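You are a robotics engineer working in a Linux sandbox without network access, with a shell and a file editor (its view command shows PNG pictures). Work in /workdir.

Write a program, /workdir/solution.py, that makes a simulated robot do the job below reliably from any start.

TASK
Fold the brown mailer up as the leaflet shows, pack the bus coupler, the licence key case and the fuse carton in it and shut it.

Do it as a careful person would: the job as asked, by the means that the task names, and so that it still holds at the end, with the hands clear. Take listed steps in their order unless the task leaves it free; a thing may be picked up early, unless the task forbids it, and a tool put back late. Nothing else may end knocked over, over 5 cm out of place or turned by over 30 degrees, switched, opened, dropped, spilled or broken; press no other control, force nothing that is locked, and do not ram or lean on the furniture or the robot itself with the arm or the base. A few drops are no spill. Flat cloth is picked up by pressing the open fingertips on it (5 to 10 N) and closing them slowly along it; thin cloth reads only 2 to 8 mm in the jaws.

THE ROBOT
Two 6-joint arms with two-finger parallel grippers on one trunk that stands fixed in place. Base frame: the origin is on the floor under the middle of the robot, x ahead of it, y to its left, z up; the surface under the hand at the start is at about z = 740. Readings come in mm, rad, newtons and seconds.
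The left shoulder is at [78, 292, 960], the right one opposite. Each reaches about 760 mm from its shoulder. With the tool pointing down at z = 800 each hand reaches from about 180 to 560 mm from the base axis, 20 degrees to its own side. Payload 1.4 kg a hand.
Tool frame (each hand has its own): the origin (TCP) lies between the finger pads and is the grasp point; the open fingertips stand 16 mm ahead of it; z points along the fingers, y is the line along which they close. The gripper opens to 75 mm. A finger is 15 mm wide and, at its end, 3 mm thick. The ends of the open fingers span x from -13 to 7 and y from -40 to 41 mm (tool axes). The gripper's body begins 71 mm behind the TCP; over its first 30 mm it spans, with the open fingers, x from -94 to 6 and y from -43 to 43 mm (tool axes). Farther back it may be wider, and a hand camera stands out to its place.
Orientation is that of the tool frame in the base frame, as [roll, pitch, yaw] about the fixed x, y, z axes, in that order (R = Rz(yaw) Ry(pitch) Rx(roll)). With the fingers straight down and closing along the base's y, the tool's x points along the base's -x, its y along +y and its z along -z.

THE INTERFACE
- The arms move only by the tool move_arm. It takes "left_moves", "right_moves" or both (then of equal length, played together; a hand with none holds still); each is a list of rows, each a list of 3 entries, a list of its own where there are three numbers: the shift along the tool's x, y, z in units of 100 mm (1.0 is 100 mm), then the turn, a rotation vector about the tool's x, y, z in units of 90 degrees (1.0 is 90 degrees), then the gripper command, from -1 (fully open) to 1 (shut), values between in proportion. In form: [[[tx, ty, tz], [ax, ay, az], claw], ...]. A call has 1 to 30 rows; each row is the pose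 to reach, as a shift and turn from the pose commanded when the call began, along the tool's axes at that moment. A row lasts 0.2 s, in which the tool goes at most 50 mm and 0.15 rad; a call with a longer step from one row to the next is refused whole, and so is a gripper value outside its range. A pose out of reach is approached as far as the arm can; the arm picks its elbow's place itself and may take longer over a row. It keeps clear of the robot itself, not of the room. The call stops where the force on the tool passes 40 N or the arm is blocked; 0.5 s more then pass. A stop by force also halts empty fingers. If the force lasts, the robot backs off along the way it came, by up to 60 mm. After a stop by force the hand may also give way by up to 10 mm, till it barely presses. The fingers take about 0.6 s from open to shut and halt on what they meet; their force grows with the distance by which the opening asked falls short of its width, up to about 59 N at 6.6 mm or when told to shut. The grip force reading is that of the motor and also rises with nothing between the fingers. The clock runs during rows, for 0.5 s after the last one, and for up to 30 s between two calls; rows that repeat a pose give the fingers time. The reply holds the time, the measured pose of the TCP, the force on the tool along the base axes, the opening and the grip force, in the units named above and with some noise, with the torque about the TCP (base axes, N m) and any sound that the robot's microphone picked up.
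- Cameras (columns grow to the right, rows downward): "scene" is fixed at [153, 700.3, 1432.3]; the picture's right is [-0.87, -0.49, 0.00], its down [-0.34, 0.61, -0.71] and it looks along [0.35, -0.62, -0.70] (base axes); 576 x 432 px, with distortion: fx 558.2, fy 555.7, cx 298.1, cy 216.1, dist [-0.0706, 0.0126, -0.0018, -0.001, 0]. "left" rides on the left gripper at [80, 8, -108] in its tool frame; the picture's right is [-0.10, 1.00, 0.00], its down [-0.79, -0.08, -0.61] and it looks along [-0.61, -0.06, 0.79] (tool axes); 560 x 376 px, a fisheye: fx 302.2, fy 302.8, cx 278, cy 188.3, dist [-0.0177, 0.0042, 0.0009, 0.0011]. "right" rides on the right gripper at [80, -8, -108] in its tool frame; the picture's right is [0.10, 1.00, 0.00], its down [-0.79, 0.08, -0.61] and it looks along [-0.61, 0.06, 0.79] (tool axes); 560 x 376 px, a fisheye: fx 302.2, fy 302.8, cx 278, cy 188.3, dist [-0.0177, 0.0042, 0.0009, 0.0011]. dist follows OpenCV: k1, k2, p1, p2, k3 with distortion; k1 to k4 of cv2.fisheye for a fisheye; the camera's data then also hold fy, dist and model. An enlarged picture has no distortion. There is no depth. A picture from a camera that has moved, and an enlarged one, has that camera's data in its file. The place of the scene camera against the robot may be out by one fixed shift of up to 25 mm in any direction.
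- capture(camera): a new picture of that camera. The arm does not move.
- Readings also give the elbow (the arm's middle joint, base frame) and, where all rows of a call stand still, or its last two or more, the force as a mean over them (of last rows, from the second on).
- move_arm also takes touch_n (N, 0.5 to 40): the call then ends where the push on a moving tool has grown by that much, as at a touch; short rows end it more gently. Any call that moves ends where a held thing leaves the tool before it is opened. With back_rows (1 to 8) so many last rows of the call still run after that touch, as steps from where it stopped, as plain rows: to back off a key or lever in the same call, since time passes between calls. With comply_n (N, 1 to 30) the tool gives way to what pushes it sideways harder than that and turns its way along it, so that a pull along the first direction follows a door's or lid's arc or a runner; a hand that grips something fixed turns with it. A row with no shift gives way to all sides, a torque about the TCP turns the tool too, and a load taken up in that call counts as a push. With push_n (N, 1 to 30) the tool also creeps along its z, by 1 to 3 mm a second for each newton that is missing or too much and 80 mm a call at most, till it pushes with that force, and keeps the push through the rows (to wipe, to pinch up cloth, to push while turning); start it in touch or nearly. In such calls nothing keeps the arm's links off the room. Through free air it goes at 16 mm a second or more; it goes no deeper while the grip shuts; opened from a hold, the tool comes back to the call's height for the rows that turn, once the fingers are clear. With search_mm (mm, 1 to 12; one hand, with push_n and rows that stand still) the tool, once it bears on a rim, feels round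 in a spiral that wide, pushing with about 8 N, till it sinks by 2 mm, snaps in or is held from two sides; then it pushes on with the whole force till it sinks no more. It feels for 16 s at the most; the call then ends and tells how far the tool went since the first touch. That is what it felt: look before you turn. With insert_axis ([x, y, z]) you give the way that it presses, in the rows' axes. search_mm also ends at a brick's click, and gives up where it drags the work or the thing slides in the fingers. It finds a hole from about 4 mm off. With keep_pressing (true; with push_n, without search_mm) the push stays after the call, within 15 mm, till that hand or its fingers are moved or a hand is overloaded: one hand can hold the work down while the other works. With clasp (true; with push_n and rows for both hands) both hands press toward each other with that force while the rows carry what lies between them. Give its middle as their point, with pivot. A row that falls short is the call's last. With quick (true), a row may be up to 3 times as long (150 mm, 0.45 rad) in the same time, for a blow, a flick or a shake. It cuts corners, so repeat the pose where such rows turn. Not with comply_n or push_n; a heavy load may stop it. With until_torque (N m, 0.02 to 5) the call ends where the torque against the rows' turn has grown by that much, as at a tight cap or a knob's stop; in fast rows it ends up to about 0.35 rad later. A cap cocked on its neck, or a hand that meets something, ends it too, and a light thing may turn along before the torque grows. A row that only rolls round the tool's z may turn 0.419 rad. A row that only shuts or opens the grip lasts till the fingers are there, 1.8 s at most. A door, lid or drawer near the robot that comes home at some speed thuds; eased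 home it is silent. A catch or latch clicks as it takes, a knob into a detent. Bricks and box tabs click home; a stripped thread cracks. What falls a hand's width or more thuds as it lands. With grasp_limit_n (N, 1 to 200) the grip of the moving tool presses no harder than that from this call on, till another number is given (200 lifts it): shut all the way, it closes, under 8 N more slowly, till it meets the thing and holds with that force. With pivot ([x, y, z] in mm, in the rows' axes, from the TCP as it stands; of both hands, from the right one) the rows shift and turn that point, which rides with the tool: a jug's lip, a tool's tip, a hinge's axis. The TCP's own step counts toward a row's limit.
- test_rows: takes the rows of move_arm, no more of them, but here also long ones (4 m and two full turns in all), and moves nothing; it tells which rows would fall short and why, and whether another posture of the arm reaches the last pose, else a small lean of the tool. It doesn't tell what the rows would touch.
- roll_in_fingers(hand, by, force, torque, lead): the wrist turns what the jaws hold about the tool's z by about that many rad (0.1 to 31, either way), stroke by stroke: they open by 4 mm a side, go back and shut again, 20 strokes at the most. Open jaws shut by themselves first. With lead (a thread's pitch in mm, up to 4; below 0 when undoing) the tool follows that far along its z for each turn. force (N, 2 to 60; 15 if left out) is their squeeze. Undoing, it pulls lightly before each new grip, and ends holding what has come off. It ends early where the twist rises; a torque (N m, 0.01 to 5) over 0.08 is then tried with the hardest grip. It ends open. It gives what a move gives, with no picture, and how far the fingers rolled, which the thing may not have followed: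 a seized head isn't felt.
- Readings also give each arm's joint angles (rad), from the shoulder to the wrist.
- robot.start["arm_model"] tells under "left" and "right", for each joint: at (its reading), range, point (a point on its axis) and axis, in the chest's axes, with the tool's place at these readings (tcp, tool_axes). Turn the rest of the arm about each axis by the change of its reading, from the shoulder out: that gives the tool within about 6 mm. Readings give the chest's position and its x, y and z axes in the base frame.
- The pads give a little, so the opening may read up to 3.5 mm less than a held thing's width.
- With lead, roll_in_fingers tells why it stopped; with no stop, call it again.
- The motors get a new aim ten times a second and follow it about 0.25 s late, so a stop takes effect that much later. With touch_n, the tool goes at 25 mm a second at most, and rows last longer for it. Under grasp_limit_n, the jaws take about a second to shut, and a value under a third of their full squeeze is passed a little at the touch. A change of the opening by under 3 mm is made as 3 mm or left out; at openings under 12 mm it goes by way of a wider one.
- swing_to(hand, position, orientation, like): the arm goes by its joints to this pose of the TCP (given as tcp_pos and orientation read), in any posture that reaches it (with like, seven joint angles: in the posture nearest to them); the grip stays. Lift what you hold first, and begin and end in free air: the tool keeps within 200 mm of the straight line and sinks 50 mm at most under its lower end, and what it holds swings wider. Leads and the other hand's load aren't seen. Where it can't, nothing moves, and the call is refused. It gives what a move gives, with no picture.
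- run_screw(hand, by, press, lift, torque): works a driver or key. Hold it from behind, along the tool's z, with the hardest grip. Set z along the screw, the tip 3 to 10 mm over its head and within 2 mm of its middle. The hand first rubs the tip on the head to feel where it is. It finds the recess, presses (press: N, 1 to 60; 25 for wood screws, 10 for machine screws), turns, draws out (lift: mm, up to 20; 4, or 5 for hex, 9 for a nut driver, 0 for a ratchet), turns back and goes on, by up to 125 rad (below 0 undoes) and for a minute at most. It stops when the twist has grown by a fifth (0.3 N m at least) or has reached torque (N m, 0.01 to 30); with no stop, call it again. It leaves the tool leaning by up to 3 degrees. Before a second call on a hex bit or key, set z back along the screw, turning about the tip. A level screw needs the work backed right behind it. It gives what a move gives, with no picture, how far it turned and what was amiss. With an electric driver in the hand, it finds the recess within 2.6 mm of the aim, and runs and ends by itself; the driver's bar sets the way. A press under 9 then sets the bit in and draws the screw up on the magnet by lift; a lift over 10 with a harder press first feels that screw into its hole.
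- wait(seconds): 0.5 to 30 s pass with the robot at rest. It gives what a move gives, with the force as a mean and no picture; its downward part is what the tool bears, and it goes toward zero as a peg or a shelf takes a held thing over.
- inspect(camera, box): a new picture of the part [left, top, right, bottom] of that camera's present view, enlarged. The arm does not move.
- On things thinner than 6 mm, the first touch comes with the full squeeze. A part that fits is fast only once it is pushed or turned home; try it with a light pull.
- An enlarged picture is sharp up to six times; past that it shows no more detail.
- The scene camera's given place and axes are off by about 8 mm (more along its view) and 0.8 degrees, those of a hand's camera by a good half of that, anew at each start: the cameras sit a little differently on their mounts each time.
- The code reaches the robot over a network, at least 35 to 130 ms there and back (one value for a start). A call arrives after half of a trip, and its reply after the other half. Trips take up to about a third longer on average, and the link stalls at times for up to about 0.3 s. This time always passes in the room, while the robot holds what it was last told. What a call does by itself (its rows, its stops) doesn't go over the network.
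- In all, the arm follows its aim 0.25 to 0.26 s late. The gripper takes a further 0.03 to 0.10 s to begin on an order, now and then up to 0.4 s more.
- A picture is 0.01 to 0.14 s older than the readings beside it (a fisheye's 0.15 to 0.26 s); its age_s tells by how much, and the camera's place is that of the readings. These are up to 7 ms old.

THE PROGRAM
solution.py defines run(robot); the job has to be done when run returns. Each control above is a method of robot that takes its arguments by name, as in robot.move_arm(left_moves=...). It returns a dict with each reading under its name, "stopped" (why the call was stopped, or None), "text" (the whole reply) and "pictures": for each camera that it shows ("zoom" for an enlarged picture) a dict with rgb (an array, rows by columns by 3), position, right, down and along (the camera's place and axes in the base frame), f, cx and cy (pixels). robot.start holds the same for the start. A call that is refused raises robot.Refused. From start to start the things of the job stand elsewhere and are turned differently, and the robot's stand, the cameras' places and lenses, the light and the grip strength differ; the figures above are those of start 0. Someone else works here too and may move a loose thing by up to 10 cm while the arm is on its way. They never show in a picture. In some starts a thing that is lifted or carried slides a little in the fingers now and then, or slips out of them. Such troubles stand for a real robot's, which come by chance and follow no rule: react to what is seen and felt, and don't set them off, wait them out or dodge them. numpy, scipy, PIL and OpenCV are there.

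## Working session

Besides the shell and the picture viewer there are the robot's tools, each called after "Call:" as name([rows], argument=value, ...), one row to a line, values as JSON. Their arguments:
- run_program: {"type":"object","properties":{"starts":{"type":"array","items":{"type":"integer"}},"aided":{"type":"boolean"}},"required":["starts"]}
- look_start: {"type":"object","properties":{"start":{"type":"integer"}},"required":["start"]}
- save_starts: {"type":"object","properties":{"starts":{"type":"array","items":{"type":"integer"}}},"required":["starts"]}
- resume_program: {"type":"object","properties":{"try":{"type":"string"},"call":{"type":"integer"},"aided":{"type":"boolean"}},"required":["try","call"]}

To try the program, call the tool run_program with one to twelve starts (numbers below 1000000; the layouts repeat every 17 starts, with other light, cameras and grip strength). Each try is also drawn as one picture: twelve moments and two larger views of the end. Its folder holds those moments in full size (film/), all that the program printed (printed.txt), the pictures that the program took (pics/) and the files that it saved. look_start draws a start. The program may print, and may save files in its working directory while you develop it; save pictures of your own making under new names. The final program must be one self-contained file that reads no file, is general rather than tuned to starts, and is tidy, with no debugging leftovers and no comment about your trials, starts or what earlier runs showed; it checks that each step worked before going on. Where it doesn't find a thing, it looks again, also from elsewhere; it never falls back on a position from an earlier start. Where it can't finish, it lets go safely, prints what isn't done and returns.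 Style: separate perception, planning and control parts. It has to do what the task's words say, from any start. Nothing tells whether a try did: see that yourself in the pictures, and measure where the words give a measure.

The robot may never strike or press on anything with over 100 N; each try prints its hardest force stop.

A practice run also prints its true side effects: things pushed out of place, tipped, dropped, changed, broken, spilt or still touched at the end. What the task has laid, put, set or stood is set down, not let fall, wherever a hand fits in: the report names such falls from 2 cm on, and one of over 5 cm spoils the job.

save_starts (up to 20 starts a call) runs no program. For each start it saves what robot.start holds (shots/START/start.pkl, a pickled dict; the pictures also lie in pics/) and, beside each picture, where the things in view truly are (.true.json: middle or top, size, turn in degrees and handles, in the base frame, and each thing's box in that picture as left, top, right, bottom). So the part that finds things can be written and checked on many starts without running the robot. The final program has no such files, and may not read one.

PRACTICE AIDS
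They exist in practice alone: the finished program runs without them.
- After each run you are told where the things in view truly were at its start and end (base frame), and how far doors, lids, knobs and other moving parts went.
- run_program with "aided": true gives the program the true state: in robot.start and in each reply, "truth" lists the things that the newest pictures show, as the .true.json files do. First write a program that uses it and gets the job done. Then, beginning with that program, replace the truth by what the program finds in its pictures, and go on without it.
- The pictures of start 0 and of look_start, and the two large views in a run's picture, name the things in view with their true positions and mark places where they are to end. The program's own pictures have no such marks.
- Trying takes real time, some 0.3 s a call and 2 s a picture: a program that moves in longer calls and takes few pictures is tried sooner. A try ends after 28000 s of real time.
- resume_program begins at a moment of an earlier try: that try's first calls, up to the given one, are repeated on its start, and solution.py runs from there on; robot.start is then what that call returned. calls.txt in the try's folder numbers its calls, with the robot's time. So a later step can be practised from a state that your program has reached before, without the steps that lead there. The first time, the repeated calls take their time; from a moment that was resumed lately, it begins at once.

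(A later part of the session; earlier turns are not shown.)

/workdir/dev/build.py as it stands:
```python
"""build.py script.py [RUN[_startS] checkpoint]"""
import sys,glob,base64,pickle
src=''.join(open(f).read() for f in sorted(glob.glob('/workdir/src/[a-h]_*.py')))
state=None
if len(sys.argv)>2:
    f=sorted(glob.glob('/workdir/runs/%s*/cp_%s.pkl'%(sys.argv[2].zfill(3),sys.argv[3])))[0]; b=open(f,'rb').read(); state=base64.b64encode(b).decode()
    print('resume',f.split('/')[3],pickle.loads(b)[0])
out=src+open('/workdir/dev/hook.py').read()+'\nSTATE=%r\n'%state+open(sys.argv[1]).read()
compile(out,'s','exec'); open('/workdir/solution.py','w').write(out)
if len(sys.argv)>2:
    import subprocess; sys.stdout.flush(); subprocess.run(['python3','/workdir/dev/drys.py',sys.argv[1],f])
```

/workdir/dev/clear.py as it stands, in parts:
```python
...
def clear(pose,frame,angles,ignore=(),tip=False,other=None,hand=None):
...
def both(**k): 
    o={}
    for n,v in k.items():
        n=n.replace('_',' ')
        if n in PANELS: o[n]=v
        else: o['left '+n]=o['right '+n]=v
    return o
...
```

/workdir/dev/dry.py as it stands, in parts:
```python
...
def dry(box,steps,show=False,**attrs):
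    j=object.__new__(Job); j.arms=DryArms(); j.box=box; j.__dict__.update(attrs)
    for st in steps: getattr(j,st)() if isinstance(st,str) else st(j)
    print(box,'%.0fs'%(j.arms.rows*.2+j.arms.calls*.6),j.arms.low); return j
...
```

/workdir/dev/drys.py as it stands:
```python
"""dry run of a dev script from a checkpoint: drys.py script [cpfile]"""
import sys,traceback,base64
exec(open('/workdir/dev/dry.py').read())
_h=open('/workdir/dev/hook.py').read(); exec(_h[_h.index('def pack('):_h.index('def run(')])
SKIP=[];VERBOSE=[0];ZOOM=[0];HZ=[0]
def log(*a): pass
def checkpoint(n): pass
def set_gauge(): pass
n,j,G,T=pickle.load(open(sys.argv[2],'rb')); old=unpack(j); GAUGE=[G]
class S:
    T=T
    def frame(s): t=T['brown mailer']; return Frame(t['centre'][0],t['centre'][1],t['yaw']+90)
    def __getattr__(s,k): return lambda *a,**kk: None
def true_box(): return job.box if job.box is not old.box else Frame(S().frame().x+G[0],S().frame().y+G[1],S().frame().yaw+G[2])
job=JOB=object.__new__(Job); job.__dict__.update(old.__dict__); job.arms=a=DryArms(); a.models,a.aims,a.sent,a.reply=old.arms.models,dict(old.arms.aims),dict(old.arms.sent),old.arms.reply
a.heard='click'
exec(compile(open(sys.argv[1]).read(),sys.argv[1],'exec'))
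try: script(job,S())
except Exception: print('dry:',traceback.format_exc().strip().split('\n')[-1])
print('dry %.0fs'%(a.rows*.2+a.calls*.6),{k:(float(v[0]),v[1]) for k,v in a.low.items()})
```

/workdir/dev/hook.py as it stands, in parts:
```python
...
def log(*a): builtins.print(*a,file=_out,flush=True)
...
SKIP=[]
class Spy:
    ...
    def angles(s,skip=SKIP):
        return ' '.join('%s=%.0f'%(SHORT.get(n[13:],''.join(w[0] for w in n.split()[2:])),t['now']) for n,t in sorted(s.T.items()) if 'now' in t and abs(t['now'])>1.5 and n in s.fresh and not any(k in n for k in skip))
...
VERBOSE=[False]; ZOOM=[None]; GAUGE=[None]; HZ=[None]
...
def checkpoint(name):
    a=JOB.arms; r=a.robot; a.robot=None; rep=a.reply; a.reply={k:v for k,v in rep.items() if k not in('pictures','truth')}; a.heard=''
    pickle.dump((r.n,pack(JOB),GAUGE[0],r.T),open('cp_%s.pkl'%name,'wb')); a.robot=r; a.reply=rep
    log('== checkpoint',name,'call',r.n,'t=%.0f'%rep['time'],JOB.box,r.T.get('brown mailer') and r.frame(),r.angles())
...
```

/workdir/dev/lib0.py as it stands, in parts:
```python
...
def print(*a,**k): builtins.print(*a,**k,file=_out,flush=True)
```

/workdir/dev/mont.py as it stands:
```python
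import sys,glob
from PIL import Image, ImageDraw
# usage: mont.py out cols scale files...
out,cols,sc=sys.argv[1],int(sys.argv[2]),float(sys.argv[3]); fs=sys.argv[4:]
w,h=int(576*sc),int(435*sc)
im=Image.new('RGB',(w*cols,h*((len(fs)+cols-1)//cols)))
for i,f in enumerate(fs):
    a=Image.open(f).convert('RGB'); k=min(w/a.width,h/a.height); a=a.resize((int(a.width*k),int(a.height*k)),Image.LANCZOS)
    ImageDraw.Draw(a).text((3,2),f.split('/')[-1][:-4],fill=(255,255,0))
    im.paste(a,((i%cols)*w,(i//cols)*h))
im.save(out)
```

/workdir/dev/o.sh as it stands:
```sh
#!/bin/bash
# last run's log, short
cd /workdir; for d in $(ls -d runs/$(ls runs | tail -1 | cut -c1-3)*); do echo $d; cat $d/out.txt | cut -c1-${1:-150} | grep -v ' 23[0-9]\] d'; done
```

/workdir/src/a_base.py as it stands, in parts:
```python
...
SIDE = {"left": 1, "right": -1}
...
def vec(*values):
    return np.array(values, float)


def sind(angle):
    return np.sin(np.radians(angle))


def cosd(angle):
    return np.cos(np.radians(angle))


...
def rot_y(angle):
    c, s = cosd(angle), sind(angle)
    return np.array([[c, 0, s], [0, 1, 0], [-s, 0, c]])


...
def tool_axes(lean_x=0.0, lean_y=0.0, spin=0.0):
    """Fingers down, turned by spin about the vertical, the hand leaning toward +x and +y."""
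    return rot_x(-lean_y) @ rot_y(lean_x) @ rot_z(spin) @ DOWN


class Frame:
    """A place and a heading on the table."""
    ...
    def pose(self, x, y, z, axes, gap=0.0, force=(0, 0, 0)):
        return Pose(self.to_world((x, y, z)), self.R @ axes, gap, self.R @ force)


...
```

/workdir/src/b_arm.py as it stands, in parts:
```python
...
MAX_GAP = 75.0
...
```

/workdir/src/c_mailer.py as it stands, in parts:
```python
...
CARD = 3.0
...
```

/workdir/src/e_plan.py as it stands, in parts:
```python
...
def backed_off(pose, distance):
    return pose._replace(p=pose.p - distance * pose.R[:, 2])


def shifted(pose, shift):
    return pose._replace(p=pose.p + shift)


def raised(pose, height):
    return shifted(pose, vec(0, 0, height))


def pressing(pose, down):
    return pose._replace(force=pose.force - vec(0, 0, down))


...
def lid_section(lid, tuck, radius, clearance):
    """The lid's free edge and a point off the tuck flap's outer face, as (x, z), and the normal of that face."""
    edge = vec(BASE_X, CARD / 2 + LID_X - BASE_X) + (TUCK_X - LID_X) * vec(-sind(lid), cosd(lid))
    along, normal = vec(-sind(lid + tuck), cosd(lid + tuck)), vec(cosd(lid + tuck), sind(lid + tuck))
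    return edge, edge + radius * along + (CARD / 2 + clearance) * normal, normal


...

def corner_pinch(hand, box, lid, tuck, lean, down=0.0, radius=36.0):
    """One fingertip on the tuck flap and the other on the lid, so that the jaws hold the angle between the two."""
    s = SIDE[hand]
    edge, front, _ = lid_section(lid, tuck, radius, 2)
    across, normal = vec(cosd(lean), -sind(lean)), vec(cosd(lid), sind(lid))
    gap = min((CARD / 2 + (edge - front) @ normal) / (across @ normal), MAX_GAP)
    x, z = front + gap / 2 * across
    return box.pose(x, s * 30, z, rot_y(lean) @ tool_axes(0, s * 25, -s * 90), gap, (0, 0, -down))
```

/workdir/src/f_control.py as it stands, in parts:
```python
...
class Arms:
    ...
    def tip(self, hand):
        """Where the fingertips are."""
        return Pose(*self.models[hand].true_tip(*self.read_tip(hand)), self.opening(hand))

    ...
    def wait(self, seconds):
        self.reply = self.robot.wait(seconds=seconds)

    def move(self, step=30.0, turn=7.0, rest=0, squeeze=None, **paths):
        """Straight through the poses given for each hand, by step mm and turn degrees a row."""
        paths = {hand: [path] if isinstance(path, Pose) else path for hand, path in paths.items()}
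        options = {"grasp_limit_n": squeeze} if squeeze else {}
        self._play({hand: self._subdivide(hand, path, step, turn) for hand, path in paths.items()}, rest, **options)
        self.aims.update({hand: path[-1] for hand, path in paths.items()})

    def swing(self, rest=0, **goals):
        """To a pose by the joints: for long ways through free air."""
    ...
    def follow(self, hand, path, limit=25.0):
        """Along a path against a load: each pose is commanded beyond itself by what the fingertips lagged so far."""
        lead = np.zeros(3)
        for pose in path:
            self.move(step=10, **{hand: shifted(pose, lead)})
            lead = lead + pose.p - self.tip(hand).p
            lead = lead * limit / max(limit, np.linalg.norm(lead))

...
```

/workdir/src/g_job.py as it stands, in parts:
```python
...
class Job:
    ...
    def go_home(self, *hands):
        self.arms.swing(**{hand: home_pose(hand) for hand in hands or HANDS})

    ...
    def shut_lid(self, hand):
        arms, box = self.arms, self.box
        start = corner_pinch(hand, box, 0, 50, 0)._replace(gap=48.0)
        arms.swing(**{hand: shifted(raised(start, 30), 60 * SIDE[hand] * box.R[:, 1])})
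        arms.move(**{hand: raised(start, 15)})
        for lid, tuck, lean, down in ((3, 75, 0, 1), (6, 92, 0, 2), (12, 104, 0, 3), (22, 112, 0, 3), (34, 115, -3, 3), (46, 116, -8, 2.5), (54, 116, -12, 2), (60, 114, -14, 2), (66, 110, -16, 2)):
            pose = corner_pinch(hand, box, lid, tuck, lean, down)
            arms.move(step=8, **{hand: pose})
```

Call:
resume_program(try="071_start4", call=304, aided=true)

```text
start 4: the program ran to its end; ended at 788 s after 40 calls; force stops 0; side effects: parcel box lid is still touched; parcel box flap is still touched; picture: runs/072_start4/film.png
truly, at the start (base frame, mm): brown mailer middle [416.0, 20.0, 741.0], turned -101.0 degrees; bus coupler middle [386.0, -275.0, 748.0], turned 7.0 degrees; brown mailer inside top [420.0, 19.0, 743.0], turned -101.0 degrees; licence key case middle [608.0, -228.0, 748.0], turned -155.0 degrees; fuse carton middle [596.0, 397.0, 748.0], turned 22.0 degrees; brown mailer right front ear middle [311.0, -70.0, 741.0], turned to -0.0 degrees (shut 90.0, open 0.0); brown mailer right wall top middle [385.0, -140.0, 741.0], turned to -0.0 degrees (shut 90.0, open 0.0); brown mailer right inner wall middle [378.0, -177.0, 741.0], turned to -0.0 degrees (shut 90.0, open 0.0); brown mailer right outer wall middle [392.0, -102.0, 741.0], turned to -0.0 degrees (shut 90.0, open 0.0); brown mailer left front ear middle [353.0, 142.0, 741.0], turned to -0.0 degrees (shut 90.0, open 0.0); brown mailer front wall middle [331.0, 36.0, 741.0], turned to 0.0 degrees (shut 90.0, open 0.0); brown mailer right back ear middle [479.0, -102.0, 741.0], turned to 0.0 degrees (shut 90.0, open 0.0); brown mailer left outer wall middle [440.0, 141.0, 741.0], turned to -0.0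 degrees (shut 90.0, open 0.0); brown mailer left wall top middle [447.0, 180.0, 741.0], turned to -0.0 degrees (shut 90.0, open 0.0); brown mailer back wall middle [502.0, 3.0, 741.0], turned to -0.0 degrees (shut 90.0, open 0.0); brown mailer left inner wall middle [454.0, 217.0, 741.0], turned to -0.0 degrees (shut 90.0, open 0.0)
truly, at the end (base frame, mm): brown mailer middle [391.0, 11.0, 741.0], turned -93.0 degrees; bus coupler middle [386.0, 3.0, 783.0], turned 91.0 degrees; licence key case middle [386.0, 3.0, 767.0], turned -89.0 degrees; fuse carton middle [389.0, 6.0, 751.0], turned -88.0 degrees; brown mailer tuck flap middle [370.0, 13.0, 857.0], turned to 128.1 degrees (shut 90.0, open 0.0); brown mailer lid middle [409.0, 11.0, 851.0], turned to 39.4 degrees (shut 90.0, open 0.0); brown mailer right lid wing middle [385.0, -66.0, 833.0], turned to 88.3 degrees (shut 90.0, open 0.0); brown mailer right wall top middle [386.0, -74.0, 812.0], turned to 91.8 degrees (shut 90.0, open 0.0); brown mailer right inner wall middle [386.0, -70.0, 778.0], turned to 87.7 degrees (shut 90.0, open 0.0); brown mailer right outer wall middle [386.0, -77.0, 777.0], turned to 89.6 degrees (shut 90.0, open 0.0); brown mailer right front ear middle [356.0, -72.0, 776.0], turned to 89.5 degrees (shut 90.0, open 0.0); brown mailer front wall middle [338.0, 14.0, 777.0], turned to 87.8 degrees (shut 90.0, open 0.0); brown mailer right back ear middle [414.0, -75.0, 775.0], turned to 89.5 degrees (shut 90.0, open 0.0); brown mailer back wall middle [442.0, 9.0, 777.0], turned to 91.1 degrees (shut 90.0, open 0.0); brown mailer left lid wing middle [393.0, 89.0, 833.0], turned to 88.3 degrees (shut 90.0, open 0.0); brown mailer left wall top middle [395.0, 97.0, 812.0], turned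 to 90.7 degrees (shut 90.0, open 0.0)
truly, parts that move: brown mailer right front ear turns from 90 (shut) to 0 (open) degrees: -0 at the start, -0 to 89.5 on the way, 89.5 at the end; brown mailer right wall top turns from 90 (shut) to 0 (open) degrees: -0 at the start, -0 to 92.8 on the way, 91.8 at the end; brown mailer right inner wall turns from 90 (shut) to 0 (open) degrees: -0 at the start, -0 to 87.7 on the way, 87.7 at the end; brown mailer right outer wall turns from 90 (shut) to 0 (open) degrees: -0 at the start, -0 to 89.6 on the way, 89.6 at the end; brown mailer left front ear turns from 90 (shut) to 0 (open) degrees: -0 at the start, -0 to 89.4 on the way, 89.4 at the end; brown mailer front wall turns from 90 (shut) to 0 (open) degrees: 0 at the start, 0 to 87.9 on the way, 87.8 at the end; brown mailer right back ear turns from 90 (shut) to 0 (open) degrees: 0 at the start, 0 to 89.5 on the way, 89.5 at the end; brown mailer left outer wall turns from 90 (shut) to 0 (open) degrees: -0 at the start, -0 to 89.6 on the way, 89.6 at the end
```

```bash
cd /workdir; dev/o.sh 175; python3 dev/mont.py tmp/m.png 4 0.55 $(ls runs/072_start4/pics/*zoom*.png | tail -12)
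```

```text
runs/072_start4
311 l [ 98 172 159] d[-2 -2  1] F[1.  0.1 0.5] g52/52 | B=85 F=88 rlw=87 | [4 1 1] 1
312 l [ 97 119 123] d[-3  0 -5] F[1.  0.1 0.7] g52/52 | B=85 F=88 llw=3 rlw=87 | [4 1 1] 1
313 l [ 40  44 126] d[-1  3 -2] F[ 1.3 -3.2  0.2] g24/24 | F=88 llw=148 rlw=86 T=63 | [4 1 1] 1
315 l [ 42 104 126] d[-2  0 -2] F[ 1.3 -0.5  0.4] g52/52 | B=90 F=88 llw=87 rlw=86 | [4 1 1] 1
316 l [ 42 164 166] d[-3  1 -1] F[ 1.6 -1.2 -0.3] g52/52 | B=90 F=88 llw=87 rlw=86 | [4 1 1] 1
317 r [-55 -51  46] d[2 3 3] F[-0.1  0.  -1. ] g0/2 | B=90 F=88 llw=87 rlw=86 | [4 1 2] 1
318 r [-64 -55  42] d[ 0 -1 -2] F[ 0.1 -0.2  0.6] g45/46 | B=90 F=88 llw=87 rlw=86 | [4 1 1] 1
319 r [ -69 -154  161] d[ 3 -1  1] F[ 0.3  0.4 -1.1] g45/46 | llw=87 rlw=86 T=63 | [4 1 1] 1
== checkpoint flaps call 321 t=770 (388.1, 10.6, -3.6 deg) (392.0, 11.0, -3.0 deg) llw=87 rlw=86 T=63
322 r [ 39 -91 229] d[-1 -1  1] F[-0.   0.5 -0.6] g48/48 | B=90 F=88 llw=87 rlw=86 T=63 | [4 1 1] 1
325 r [ 41 -31 215] d[ 2 -1  2] F[ 0.   0.1 -0.6] g48/48 | B=90 F=88 llw=87 rlw=86 T=63 | [4 1 1] 1
327 r [ 30 -32 183] d[ 1 -2  0] F[ 0.4  0.9 -1.4] g35/35 | B=90 F=88 llw=87 L=2 rlw=86 T=77 | [4 1 1] 1
329 r [ 23 -33 169] d[-1 -3 -1] F[ 0.5  0.4 -2. ] g38/38 | B=90 F=88 llw=87 L=6 rlw=86 T=93 | [4 1 1] 1
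331 r [ 16 -33 156] d[ 0 -3 -1] F[ 0.2  0.4 -2.9] g38/38 | B=90 F=88 llw=87 L=12 rlw=86 T=105 | [4 1 1] 1
333 r [ 10 -32 145] d[ 4 -2  3] F[ 0.1  1.1 -4.2] g39/38 | B=91 F=88 llw=87 L=16 rlw=86 T=114 | [4 1 1] 1
335 r [  5 -31 132] d[10 -1  5] F[-0.5  1.  -4.3] g42/42 | B=91 F=88 llw=87 L=21 rlw=86 T=123 | [4 1 1] 1
337 r [ -1 -30 118] d[11  0  7] F[-0.6  1.4 -4.2] g45/44 | B=91 F=88 llw=87 L=28 rlw=87 T=129 | [3 1 2] 1
339 r [ -4 -30 110] d[11  0  9] F[ 0.1  1.7 -4.5] g48/47 | B=91 F=88 llw=88 L=34 rlw=88 T=130 | [3 1 1] 1
341 r [ -5 -29 103] d[12  1  9] F[-0.1  1.7 -4.7] g52/50 | B=91 F=88 llw=88 L=38 rlw=88 T=130 | [3 1 1] 1
343 r [ -6 -29  96] d[12  1 11] F[ 0.3  2.  -5.3] g57/57 | B=91 F=88 llw=88 L=39 rlw=88 T=128 | [3 1 1] 1
== checkpoint entry call 344 t=788 (388.1, 10.6, -3.6 deg) (391.0, 11.0, -3.0 deg) B=91 F=88 llw=88 L=39 rlw=88 T=128
```

View /workdir/tmp/m.png

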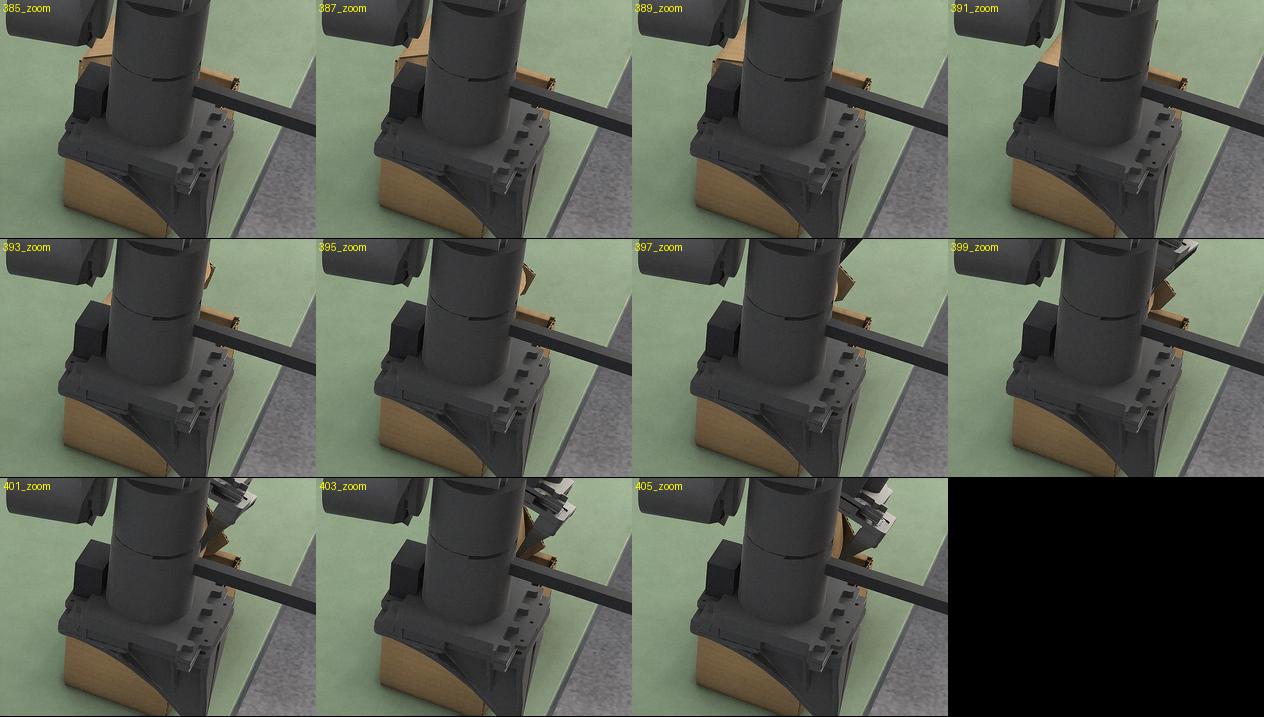

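```bash
cd /workdir; python3 - <<'E'
f='src/g_job.py'; s=open(f).read()
i=s.index("        for lid, tuck, lean, down in ((3, 75")
s=s[:i]+'''        path = [(3, 75, 4, 1), (8, 88, 6, 2), (14, 95, 6, 3), (21, 97, 5, 3), (28, 98, 3, 3), (35, 101, 0, 3), (42, 106, -4, 3),
                (48, 111, -8, 2.5), (54, 113, -12, 2), (60, 112, -14, 2), (66, 108, -16, 2)]
        arms.follow(hand, [corner_pinch(hand, box, *step) for step in path], 15)
'''
open(f,'w').write(s)
E
cat > dev/s2.py <<'E'
def script(job,spy):
    SKIP.extend(['ear','inner','outer','top'])
    a=job.arms
    a.swing(left=job.box.pose(-20,200,120,tool_axes(-5,45,90)))
    VERBOSE[0]=True; HZ[0]=('left',0)
    job.shut_lid('right'); checkpoint('entry')
    t=a.tip('right'); a.move(step=3,right=raised(t,3)._replace(gap=75.)); a.move(right=raised(t,80)._replace(gap=75.)); a.wait(3)
    p=job.box.pose(-25,0,74,tool_axes(-10,-20,90))
    a.move(right=raised(p,70)); a.move(step=8,right=raised(p,20));a.move(step=5,right=pressing(p,3)); a.move(step=5,right=pressing(p,8)); a.wait(3); a.move(step=5,right=raised(p,15)); a.move(right=raised(p,70)); a.wait(5); log(spy.angles())
E
cd dev; python3 build.py s2.py 072 flaps
```

```text
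resume 072_start4 321
dry 42s {}
```

Call:
resume_program(try="072_start4", call=321, aided=true)

```text
start 4: the program ran to its end; ended at 822 s after 46 calls; force stops 0; side effects: parcel box flap is still touched; picture: runs/073_start4/film.png
truly, at the start (base frame, mm): brown mailer middle [416.0, 20.0, 741.0], turned -101.0 degrees; bus coupler middle [386.0, -275.0, 748.0], turned 7.0 degrees; brown mailer inside top [420.0, 19.0, 743.0], turned -101.0 degrees; licence key case middle [608.0, -228.0, 748.0], turned -155.0 degrees; fuse carton middle [596.0, 397.0, 748.0], turned 22.0 degrees; brown mailer right front ear middle [311.0, -70.0, 741.0], turned to -0.0 degrees (shut 90.0, open 0.0); brown mailer right wall top middle [385.0, -140.0, 741.0], turned to -0.0 degrees (shut 90.0, open 0.0); brown mailer right inner wall middle [378.0, -177.0, 741.0], turned to -0.0 degrees (shut 90.0, open 0.0); brown mailer right outer wall middle [392.0, -102.0, 741.0], turned to -0.0 degrees (shut 90.0, open 0.0); brown mailer left front ear middle [353.0, 142.0, 741.0], turned to -0.0 degrees (shut 90.0, open 0.0); brown mailer front wall middle [331.0, 36.0, 741.0], turned to 0.0 degrees (shut 90.0, open 0.0); brown mailer right back ear middle [479.0, -102.0, 741.0], turned to 0.0 degrees (shut 90.0, open 0.0); brown mailer left outer wall middle [440.0, 141.0, 741.0], turned to -0.0 degrees (shut 90.0, open 0.0); brown mailer left wall top middle [447.0, 180.0, 741.0], turned to -0.0 degrees (shut 90.0, open 0.0); brown mailer back wall middle [502.0, 3.0, 741.0], turned to -0.0 degrees (shut 90.0, open 0.0); brown mailer left inner wall middle [454.0, 217.0, 741.0], turned to -0.0 degrees (shut 90.0, open 0.0)
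truly, at the end (base frame, mm): brown mailer middle [406.0, 44.0, 743.0], turned -97.0 degrees; brown mailer inside top [410.0, 43.0, 745.0], turned -97.0 degrees; licence key case middle [428.0, 30.0, 761.0], turned -97.0 degrees; fuse carton middle [390.0, 38.0, 753.0], turned -97.0 degrees; brown mailer tuck flap middle [374.0, 51.0, 894.0], turned to -50.8 degrees (shut 90.0, open 0.0); brown mailer lid middle [422.0, 44.0, 838.0], turned to 66.9 degrees (shut 90.0, open 0.0); brown mailer right lid wing middle [401.0, -32.0, 817.0], turned to 88.6 degrees (shut 90.0, open 0.0); brown mailer right wall top middle [396.0, -40.0, 816.0], turned to 91.4 degrees (shut 90.0, open 0.0); brown mailer left wall top middle [416.0, 130.0, 813.0], turned to 90.4 degrees (shut 90.0, open 0.0); brown mailer left lid wing middle [419.0, 122.0, 814.0], turned to 88.7 degrees (shut 90.0, open 0.0); brown mailer front wall middle [354.0, 51.0, 778.0], turned to 87.8 degrees (shut 90.0, open 0.0); brown mailer right front ear middle [367.0, -37.0, 780.0], turned to 89.4 degrees (shut 90.0, open 0.0); brown mailer left front ear middle [387.0, 132.0, 776.0], turned to 89.4 degrees (shut 90.0, open 0.0); brown mailer right inner wall middle [397.0, -37.0, 781.0], turned to 88.0 degrees (shut 90.0, open 0.0); brown mailer right outer wall middle [396.0, -44.0, 781.0], turned to 89.6 degrees (shut 90.0, open 0.0); brown mailer left outer wall middle [417.0, 132.0, 777.0], turned to 89.6 degrees (shut 90.0, open 0.0)
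truly, parts that move: brown mailer right front ear turns from 90 (shut) to 0 (open) degrees: -0 at the start, -0 to 89.5 on the way, 89.4 at the end; brown mailer right wall top turns from 90 (shut) to 0 (open) degrees: -0 at the start, -0 to 92.7 on the way, 91.4 at the end; brown mailer right inner wall turns from 90 (shut) to 0 (open) degrees: -0 at the start, -0 to 88 on the way, 88 at the end; brown mailer right outer wall turns from 90 (shut) to 0 (open) degrees: -0 at the start, -0 to 89.6 on the way, 89.6 at the end; brown mailer left front ear turns from 90 (shut) to 0 (open) degrees: -0 at the start, -0 to 89.5 on the way, 89.4 at the end; brown mailer front wall turns from 90 (shut) to 0 (open) degrees: 0 at the start, 0 to 87.9 on the way, 87.8 at the end; brown mailer right back ear turns from 90 (shut) to 0 (open) degrees: 0 at the start, 0 to 89.5 on the way, 89.4 at the end; brown mailer left outer wall turns from 90 (shut) to 0 (open) degrees: -0 at the start, -0 to 89.6 on the way, 89.6 at the end
```

```bash
cd /workdir; dev/o.sh 175; python3 dev/mont.py tmp/m.png 4 0.6 $(ls runs/073_start4/pics/*left*.png | tail -20 | sed -n '1p;4p;7p;9p;10p;11p;12p;14p;16p;17p;18p;20p')
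```

```text
runs/073_start4
325 r [ 41 -31 217] d[ 1 -1  4] F[ 0.6  0.7 -1.4] g48/48 | B=90 llw=87 rlw=86 T=63 | [4 1 1] 1
327 r [ 31 -32 186] d[ 1 -2  5] F[ 0.4  1.5 -2.8] g36/35 | B=90 llw=87 L=2 rlw=86 T=70 | [4 1 1] 1
329 r [ 24 -32 175] d[ 4 -4 11] F[-0.   2.1 -5.8] g38/38 | B=90 llw=87 L=5 rlw=86 T=83 | [4 1 1] 1
331 r [ 19 -31 172] d[11 -5 25] F[  0.3   4.5 -11.7] g40/41 | B=90 llw=87 L=6 rlw=86 T=84 | [4 1 1] 1
333 r [ 15 -31 170] d[18 -3 34] F[  0.5   6.  -14.9] g42/41 | B=90 llw=87 L=9 rlw=86 T=84 | [4 1 1] 1
335 r [ 11 -30 168] d[23 -2 40] F[  1.1   7.3 -17.3] g44/44 | B=90 llw=87 L=10 rlw=86 T=86 | [4 1 2] 1
337 r [ 18 -30 166] d[35  0 48] F[  1.6   8.6 -19.2] g46/44 | B=90 llw=87 L=10 rlw=86 T=94 | [4 1 4] 1 tilt 3
339 r [ 35 -27 162] d[57  3 54] F[ -0.2   8.1 -17.3] g47/48 | B=90 llw=87 L=9 rlw=86 T=110 | [5 1 9] 1 tilt 9
341 r [ 39 -26 159] d[65  4 59] F[ -0.8   8.2 -16.3] g47/48 | B=90 llw=87 L=9 rlw=86 T=117 | [ 5  2 10] 1 tilt 10
343 r [ 38 -19 157] d[66 12 65] F[ -0.8   7.5 -15.6] g48/48 | B=90 llw=87 L=9 rlw=86 T=122 | [ 5 10 10] 2 tilt 9
345 r [ 42 -18 154] d[70 14 71] F[ -0.6   7.3 -15.8] g52/52 | B=90 llw=87 L=7 rlw=86 T=127 | [ 5 10 11] 2 tilt 10
347 r [ -8 -22  92] d[21 10 16] F[-2.2  0.2 -3.8] g57/58 | B=91 F=88 llw=87 L=18 rlw=86 T=118 | [-15  10   1] -1
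== checkpoint entry call 348 t=792 (388.1, 10.6, -3.6 deg) (374.0, 21.0, -5.0 deg) B=91 F=88 llw=87 L=18 rlw=86 T=118
349 r [ -6 -27  94] d[ 2 -4 -1] F[-0.1  0.7 -0.1] g75/74 | B=91 F=88 llw=87 L=13 rlw=86 T=93 | [-15  10   1] -1
351 r [ -8 -25 170] d[ 0 -3 -1] F[-0.4  0.4  0.1] g75/74 | llw=87 L=8 rlw=86 T=70 | [-16   9   1] -1
354 r [  4  19 190] d[29 19 46] F[  0.7   2.6 -10.8] g0/2 | B=91 llw=86 L=12 rlw=86 T=5 | [-8 46  2] -6
356 r [-14  23 117] d[11 23 23] F[ 1.1 -0.7 -5.3] g0/2 | F=88 L=102 rlw=89 T=-62 | [10 47 23] -3 tilt 22
358 r [-21  19  89] d[ 4 19 15] F[ 1.4 -1.1 -6.2] g0/2 | B=84 F=88 L=102 rlw=89 T=-86 | [28 42  4] -2 tilt 2
360 r [-22  15  84] d[ 3 15 10] F[ 1.  -0.8 -9.7] g0/2 | B=84 F=88 L=102 rlw=89 T=-86 | [28 42  1] -3
363 r [-20  16  96] d[ 5 16  7] F[ 0.3 -2.2 -0.3] g0/2 | B=84 F=88 L=97 rlw=89 T=-81 | [29 41  2] -2
365 r [-20  11 148] d[ 5 11  4] F[-0.1 -1.9  0.3] g0/2 | F=88 llw=89 L=67 rlw=89 T=-51 | [16 34  3] -3 tilt 1
F=88 llw=89 L=67 rlw=89 T=-51
```

View /workdir/tmp/m.png

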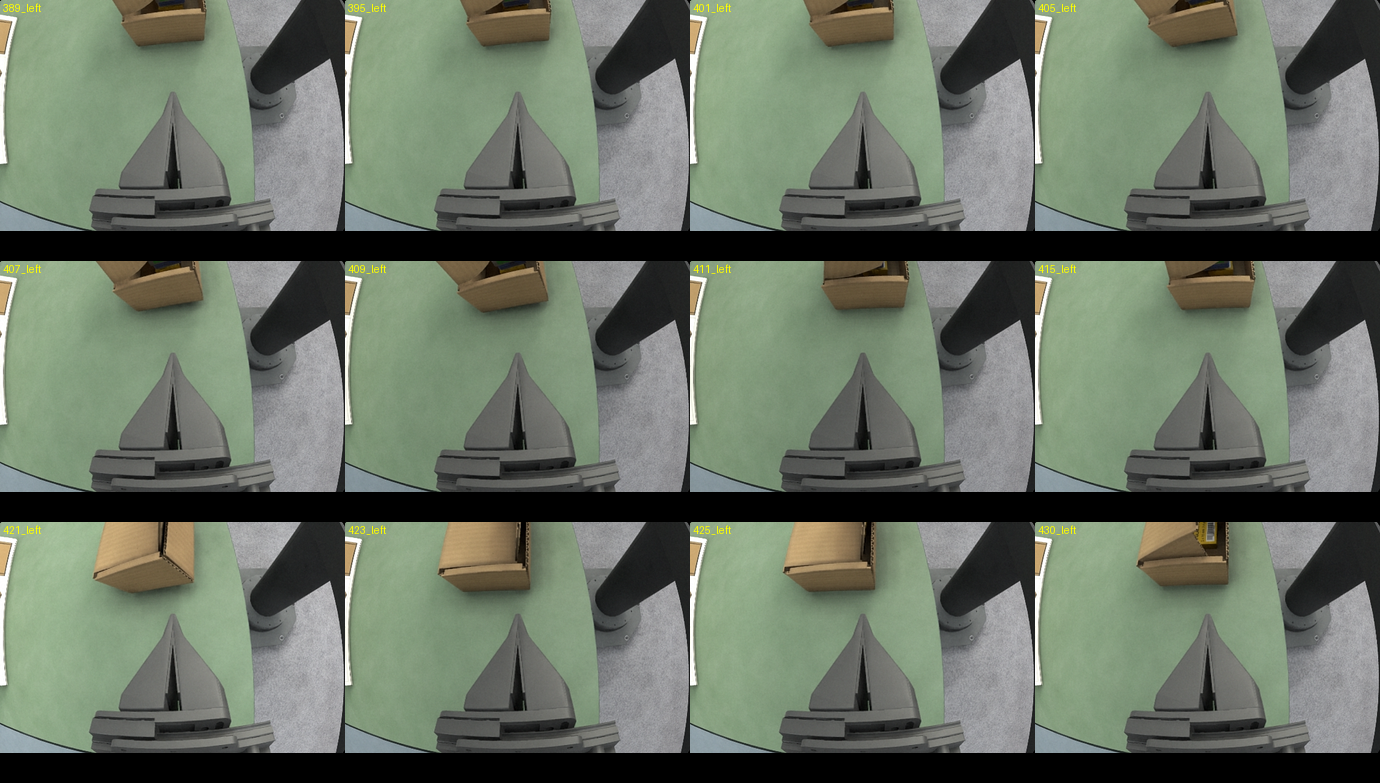

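```bash
cd /workdir; python3 - <<'E'
f='src/e_plan.py'; s=open(f).read()
i=s.index("def corner_pinch")
s=s[:i]+'''def corner_pinch(hand, box, lid, tuck, lean, slack=0.0, radius=40.0):
    """One fingertip on the tuck flap and the other, but for some slack, on the lid."""
    s = SIDE[hand]
    edge, front, _ = lid_section(lid, tuck, radius, 2)
    across, normal = vec(cosd(lean), -sind(lean)), vec(cosd(lid), sind(lid))
    gap = min((CARD / 2 + (edge - front) @ normal) / (across @ normal) + slack, MAX_GAP)
    x, z = front + gap / 2 * across
    return box.pose(x, s * 20, z, rot_y(lean) @ tool_axes(0, s * 25, -s * 90), gap, (0, 0, -np.interp(tuck, (60, 105), (0, 3))))
'''
open(f,'w').write(s)
f='src/g_job.py'; s=open(f).read()
i=s.index("        start = corner_pinch(hand, box, 0, 50, 0)")
s=s[:i]+'''        start = corner_pinch(hand, box, 0, 50, 0, 25)
        arms.swing(**{hand: shifted(raised(start, 30), 60 * SIDE[hand] * box.R[:, 1])})
        arms.move(**{hand: raised(start, 15)})
        path = [(2, 70, 0, 22), (5, 88, 0, 18), (10, 100, 0, 15), (16, 105, 0, 10), (22, 106, 0, 4), (28, 108, 0, 0), (35, 110, -3),
                (42, 113, -8), (48, 115, -13), (54, 116, -18), (60, 115, -22), (65, 113, -25)]
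        arms.follow(hand, [corner_pinch(hand, box, *step) for step in path], 15)
'''
open(f,'w').write(s)
E
cat > dev/s2.py <<'E'
def script(job,spy):
    SKIP.extend(['ear','inner','outer','top'])
    a=job.arms
    a.swing(left=job.box.pose(-20,170,190,tool_axes(-5,30,-90)))
    VERBOSE[0]=True; HZ[0]=('left',0)
    job.shut_lid('right'); checkpoint('entry')
    t=a.tip('right'); a.move(step=3,right=raised(t,6)._replace(gap=75.)); a.move(right=raised(t,60)._replace(gap=75.)); a.wait(3)
    if spy.T['brown mailer lid']['now']<45: return
    p=job.box.pose(-20,0,74,tool_axes(-10,-20,90))
    a.move(right=raised(p,70)); a.move(step=8,right=raised(p,20));a.move(step=5,right=pressing(p,3)); a.move(step=5,right=pressing(p,8)); a.wait(3); a.move(step=5,right=raised(p,15)); a.move(right=raised(p,70)); a.wait(5); log(spy.angles())
E
cd dev; python3 build.py s2.py 072 flaps
```

```text
resume 072_start4 321
dry 26s {}
```

Call:
resume_program(try="072_start4", call=321, aided=true)

```text
start 4: the program ran to its end; ended at 803 s after 34 calls; force stops 0; side effects: parcel box flap is still touched; picture: runs/074_start4/film.png
truly, at the start (base frame, mm): brown mailer middle [416.0, 20.0, 741.0], turned -101.0 degrees; bus coupler middle [386.0, -275.0, 748.0], turned 7.0 degrees; brown mailer inside top [420.0, 19.0, 743.0], turned -101.0 degrees; licence key case middle [608.0, -228.0, 748.0], turned -155.0 degrees; fuse carton middle [596.0, 397.0, 748.0], turned 22.0 degrees; brown mailer right front ear middle [311.0, -70.0, 741.0], turned to -0.0 degrees (shut 90.0, open 0.0); brown mailer right wall top middle [385.0, -140.0, 741.0], turned to -0.0 degrees (shut 90.0, open 0.0); brown mailer right inner wall middle [378.0, -177.0, 741.0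], turned to -0.0 degrees (shut 90.0, open 0.0); brown mailer right outer wall middle [392.0, -102.0, 741.0], turned to -0.0 degrees (shut 90.0, open 0.0); brown mailer left front ear middle [353.0, 142.0, 741.0], turned to -0.0 degrees (shut 90.0, open 0.0); brown mailer front wall middle [331.0, 36.0, 741.0], turned to 0.0 degrees (shut 90.0, open 0.0); brown mailer right back ear middle [479.0, -102.0, 741.0], turned to 0.0 degrees (shut 90.0, open 0.0); brown mailer left outer wall middle [440.0, 141.0, 741.0], turned to -0.0 degrees (shut 90.0, open 0.0); brown mailer left wall top middle [447.0, 180.0, 741.0], turned to -0.0 degrees (shut 90.0, open 0.0); brown mailer back wall middle [502.0, 3.0, 741.0], turned to -0.0 degrees (shut 90.0, open 0.0); brown mailer left inner wall middle [454.0, 217.0, 741.0], turned to -0.0 degrees (shut 90.0, open 0.0)
truly, at the end (base frame, mm): brown mailer middle [394.0, 10.0, 741.0], turned -92.0 degrees; bus coupler middle [386.0, 1.0, 783.0], turned 92.0 degrees; licence key case middle [386.0, 2.0, 767.0], turned -88.0 degrees; brown mailer tuck flap middle [357.0, 12.0, 875.0], turned to 85.3 degrees (shut 90.0, open 0.0); brown mailer lid middle [414.0, 10.0, 852.0], turned to 35.8 degrees (shut 90.0, open 0.0); brown mailer right lid wing middle [391.0, -68.0, 836.0], turned to 88.1 degrees (shut 90.0, open 0.0); brown mailer right wall top middle [390.0, -75.0, 812.0], turned to 91.7 degrees (shut 90.0, open 0.0); brown mailer front wall middle [338.0, 12.0, 776.0], turned to 83.7 degrees (shut 90.0, open 0.0); brown mailer left lid wing middle [396.0, 88.0, 836.0], turned to 88.2 degrees (shut 90.0, open 0.0); brown mailer right front ear middle [358.0, -74.0, 778.0], turned to 89.5 degrees (shut 90.0, open 0.0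); brown mailer right inner wall middle [391.0, -71.0, 778.0], turned to 87.7 degrees (shut 90.0, open 0.0); brown mailer right outer wall middle [390.0, -78.0, 777.0], turned to 89.6 degrees (shut 90.0, open 0.0); brown mailer left wall top middle [397.0, 95.0, 812.0], turned to 90.6 degrees (shut 90.0, open 0.0); brown mailer back wall middle [444.0, 8.0, 777.0], turned to 91.1 degrees (shut 90.0, open 0.0); brown mailer left front ear middle [364.0, 96.0, 778.0], turned to 89.5 degrees (shut 90.0, open 0.0); brown mailer left outer wall middle [397.0, 99.0, 777.0], turned to 89.6 degrees (shut 90.0, open 0.0)
truly, parts that move: brown mailer right front ear turns from 90 (shut) to 0 (open) degrees: -0 at the start, -0 to 89.5 on the way, 89.5 at the end; brown mailer right wall top turns from 90 (shut) to 0 (open) degrees: -0 at the start, -0 to 91.9 on the way, 91.7 at the end; brown mailer right inner wall turns from 90 (shut) to 0 (open) degrees: -0 at the start, -0 to 87.7 on the way, 87.7 at the end; brown mailer right outer wall turns from 90 (shut) to 0 (open) degrees: -0 at the start, -0 to 89.6 on the way, 89.6 at the end; brown mailer left front ear turns from 90 (shut) to 0 (open) degrees: -0 at the start, -0 to 89.5 on the way, 89.5 at the end; brown mailer front wall turns from 90 (shut) to 0 (open) degrees: 0 at the start, 0 to 87.9 on the way, 83.7 at the end; brown mailer right back ear turns from 90 (shut) to 0 (open) degrees: 0 at the start, 0 to 0 on the way, 0 at the end; brown mailer left outer wall turns from 90 (shut) to 0 (open) degrees: -0 at the start, -0 to 89.6 on the way, 89.6 at the end
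```

```bash
cd /workdir; dev/o.sh 175; python3 dev/mont.py tmp/m.png 4 0.6 $(ls runs/074_start4/pics/*left*.png | sed -n '3p;6p;9p;11p;12p;13p;14p;16p;18p;19p;20p;22p')
```

```text
runs/074_start4
325 r [ 52 -21 220] d[ 1 -1  4] F[ 0.3  0.8 -1.3] g55/55 | B=90 llw=87 rlw=86 T=63 | [4 1 1] 1
327 r [ 42 -23 187] d[ 1 -3  0] F[ 0.7  0.6 -0.9] g60/61 | B=90 F=88 llw=87 L=2 rlw=86 T=71 | [4 1 1] 1
329 r [ 31 -23 172] d[ 0 -5 -2] F[ 0.4  0.9 -1.9] g60/61 | B=90 F=88 llw=87 L=7 rlw=86 T=87 | [4 1 1] 1
331 r [ 22 -22 158] d[-2 -8 -4] F[ 0.3  0.9 -2.2] g57/58 | B=91 F=88 llw=87 L=11 rlw=86 T=100 | [4 1 1] 1
333 r [ 13 -19 150] d[-3 -7 -5] F[ 0.3  0.9 -2.2] g53/53 | B=91 F=88 llw=87 L=10 rlw=86 T=106 | [4 1 1] 1
335 r [ 10 -19 145] d[ 2 -6 -3] F[ 0.1  1.1 -2.6] g48/47 | B=91 F=88 llw=87 L=12 rlw=86 T=112 | [3 1 1] 1
337 r [  5 -18 139] d[ 9 -4  2] F[-0.7  1.7 -3.8] g46/46 | B=91 F=88 llw=87 L=16 rlw=86 T=115 | [3 1 1] 1
339 r [ -4 -17 128] d[12 -1  6] F[-0.9  1.4 -4.4] g48/46 | B=91 F=88 llw=87 L=27 rlw=87 T=117 | [3 1 1] 1
341 r [-12 -17 117] d[11  2  7] F[-0.5  1.  -4.6] g48/47 | B=91 F=88 llw=88 L=36 rlw=88 T=118 | [2 1 1] 1
343 r [-17 -17 109] d[8 5 9] F[ 0.1  0.9 -5.3] g48/47 | B=91 F=88 llw=88 L=44 rlw=88 T=118 | [2 1 1] 1
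345 r [-20 -19  99] d[4 6 8] F[ 1.1  0.7 -5.4] g48/47 | B=91 F=88 llw=89 L=54 rlw=89 T=117 | [2 1 1] 1
347 r [-22 -20  89] d[1 6 4] F[ 1.4  0.3 -4.4] g50/50 | B=91 F=88 llw=89 L=63 rlw=89 T=113 | [3 1 1] 1
349 r [-22 -21  84] d[-2  5  2] F[ 1.5 -0.  -4. ] g52/50 | B=91 F=88 llw=89 L=68 rlw=89 T=112 | [4 0 1] 1
== checkpoint entry call 350 t=795 (388.1, 10.6, -3.6 deg) (392.0, 10.0, -3.0 deg) B=91 F=88 llw=89 L=68 rlw=89 T=112
351 r [-21 -21  90] d[1 0 0] F[-0.1 -0.2  0.1] g75/75 | B=91 F=84 llw=89 L=57 rlw=89 T=103 | [4 0 1] 1
353 r [-24 -23 141] d[-2 -2 -3] F[-0.3 -0.5  0.8] g75/75 | B=91 F=84 llw=88 L=36 rlw=88 T=85 | [6 0 1] 2
```

View /workdir/tmp/m.png

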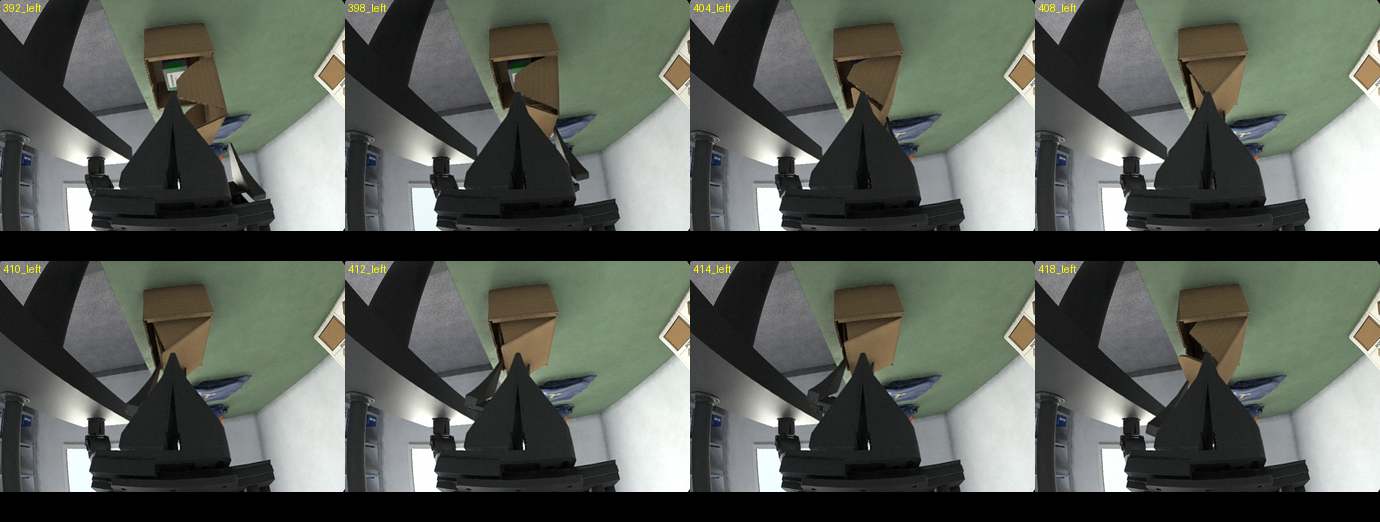

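```bash
cd /workdir; cat >> src/e_plan.py <<'E'


def on_lid(hand, box, lid, above=0.0, down=0.0):
    """The fingertips on the lid, near its free edge."""
    s = SIDE[hand]
    edge, _, _ = lid_section(lid, 0, 0, 0)
    x, z = edge - 24 * vec(-sind(lid), cosd(lid)) + (CARD / 2 + 2) * vec(cosd(lid), sind(lid))
    return box.pose(x, s * 48, z + above, tool_axes(-10, s * 48), 0.0, (0, 0, -down))
E
cat > dev/s2.py <<'E'
def script(job,spy):
    SKIP.extend(['ear','inner','outer','top'])
    a=job.arms; b=job.box
    VERBOSE[0]=True
    a.swing(left=backed_off(on_lid('left',b,66,20),80)); a.move(left=on_lid('left',b,66,15)); a.move(step=5,left=on_lid('left',b,68,0,2.5))
    t=a.tip('right'); a.move(step=3,right=t._replace(gap=75.)); a.move(right=[backed_off(t,25)._replace(gap=75.),shifted(backed_off(t,70),vec(0,-60,0))._replace(gap=75.)])
    a.move(step=5,left=[on_lid('left',b,78,0,3),on_lid('left',b,88,0,3)])
    a.move(step=5,left=on_lid('left',b,92,0,4))
    a.move(step=5,left=on_lid('left',b,94,0,8)); a.wait(5)
    a.move(step=3,left=on_lid('left',b,90,0,0))
    a.move(step=3,left=on_lid('left',b,90,12,0))
    a.move(left=on_lid('left',b,90,60,0)); a.wait(10); log(spy.angles()); a.wait(20); log(spy.angles()); job.go_home()
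E
cat > dev/t2.py <<'E'
exec(open('/workdir/dev/dry.py').read())
box=Frame(410,0,0)
tray=both(front=88,back=90,front_ear=90,back_ear=90,outer=90,top=90,inner=90,wing=90,lid=66,tuck=112)
print(clear(on_lid('left',box,66),box,tray,other=corner_pinch('right',box,65,113,-25),hand='left'))
E
python3 dev/t2.py; cd dev; python3 build.py s2.py 074 entry
```

```text
   3 finger12-lid table 111 | hands 48 body-finger72 | reach 0.84 camx 294
resume 074_start4 350
dry 59s {}
```

Call:
resume_program(try="074_start4", call=350, aided=true)

```text
start 4: the program ran to its end; ended at 857 s after 15 calls; force stops 0; side effects: none; picture: runs/075_start4/film.png
truly, at the start (base frame, mm): brown mailer middle [416.0, 20.0, 741.0], turned -101.0 degrees; bus coupler middle [386.0, -275.0, 748.0], turned 7.0 degrees; brown mailer inside top [420.0, 19.0, 743.0], turned -101.0 degrees; licence key case middle [608.0, -228.0, 748.0], turned -155.0 degrees; fuse carton middle [596.0, 397.0, 748.0], turned 22.0 degrees; brown mailer right front ear middle [311.0, -70.0, 741.0], turned to -0.0 degrees (shut 90.0, open 0.0); brown mailer right wall top middle [385.0, -140.0, 741.0], turned to -0.0 degrees (shut 90.0, open 0.0); brown mailer right inner wall middle [378.0, -177.0, 741.0], turned to -0.0 degrees (shut 90.0, open 0.0); brown mailer right outer wall middle [392.0, -102.0, 741.0], turned to -0.0 degrees (shut 90.0, open 0.0); brown mailer left front ear middle [353.0, 142.0, 741.0], turned to -0.0 degrees (shut 90.0, open 0.0); brown mailer front wall middle [331.0, 36.0, 741.0], turned to 0.0 degrees (shut 90.0, open 0.0); brown mailer right back ear middle [479.0, -102.0, 741.0], turned to 0.0 degrees (shut 90.0, open 0.0); brown mailer left outer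 wall middle [440.0, 141.0, 741.0], turned to -0.0 degrees (shut 90.0, open 0.0); brown mailer left wall top middle [447.0, 180.0, 741.0], turned to -0.0 degrees (shut 90.0, open 0.0); brown mailer back wall middle [502.0, 3.0, 741.0], turned to -0.0 degrees (shut 90.0, open 0.0); brown mailer left inner wall middle [454.0, 217.0, 741.0], turned to -0.0 degrees (shut 90.0, open 0.0)
truly, at the end (base frame, mm): earplugs middle [352.0, -510.0, 762.0], turned -90.0 degrees; brown mailer left wall top middle [394.0, 95.0, 812.0], turned to 90.5 degrees (shut 90.0, open 0.0); brown mailer left front ear middle [361.0, 96.0, 778.0], turned to 89.5 degrees (shut 90.0, open 0.0); brown mailer right wall top middle [388.0, -75.0, 812.0], turned to 91.6 degrees (shut 90.0, open 0.0); brown mailer left outer wall middle [394.0, 99.0, 777.0], turned to 89.6 degrees (shut 90.0, open 0.0); brown mailer right front ear middle [355.0, -74.0, 778.0], turned to 89.5 degrees (shut 90.0, open 0.0); brown mailer left lid wing middle [396.0, 87.0, 784.0], turned to 89.2 degrees (shut 90.0, open 0.0); brown mailer left inner wall middle [393.0, 91.0, 778.0], turned to 88.9 degrees (shut 90.0, open 0.0); brown mailer right outer wall middle [388.0, -78.0, 777.0], turned to 89.6 degrees (shut 90.0, open 0.0); brown mailer right lid wing middle [390.0, -67.0, 784.0], turned to 89.2 degrees (shut 90.0, open 0.0); brown mailer right inner wall middle [388.0, -71.0, 778.0], turned to 87.8 degrees (shut 90.0, open 0.0); folded blue t-shirt middle [518.0, -463.0, 768.0], turned -96.0 degrees; brown mailer lid middle [391.0, 10.0, 810.0], turned to 91.6 degrees (shut 90.0, open 0.0); brown mailer front wall middle [335.0, 12.0, 776.0], turned to 83.7 degrees (shut 90.0, open 0.0); brown mailer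 tuck flap middle [342.0, 12.0, 776.0], turned to 87.9 degrees (shut 90.0, open 0.0); folded blue t-shirt middle [561.0, -465.0, 750.0], turned -95.0 degrees
truly, parts that move: brown mailer right front ear turns from 90 (shut) to 0 (open) degrees: -0 at the start, -0 to 89.5 on the way, 89.5 at the end; brown mailer right wall top turns from 90 (shut) to 0 (open) degrees: -0 at the start, -0 to 91.9 on the way, 91.6 at the end; brown mailer right inner wall turns from 90 (shut) to 0 (open) degrees: -0 at the start, -0 to 87.8 on the way, 87.8 at the end; brown mailer right outer wall turns from 90 (shut) to 0 (open) degrees: -0 at the start, -0 to 89.6 on the way, 89.6 at the end; brown mailer left front ear turns from 90 (shut) to 0 (open) degrees: -0 at the start, -0 to 89.5 on the way, 89.5 at the end; brown mailer front wall turns from 90 (shut) to 0 (open) degrees: 0 at the start, 0 to 87.9 on the way, 83.7 at the end; brown mailer right back ear turns from 90 (shut) to 0 (open) degrees: 0 at the start, 0 to 0 on the way, 0 at the end; brown mailer left outer wall turns from 90 (shut) to 0 (open) degrees: -0 at the start, -0 to 89.6 on the way, 89.6 at the end
```

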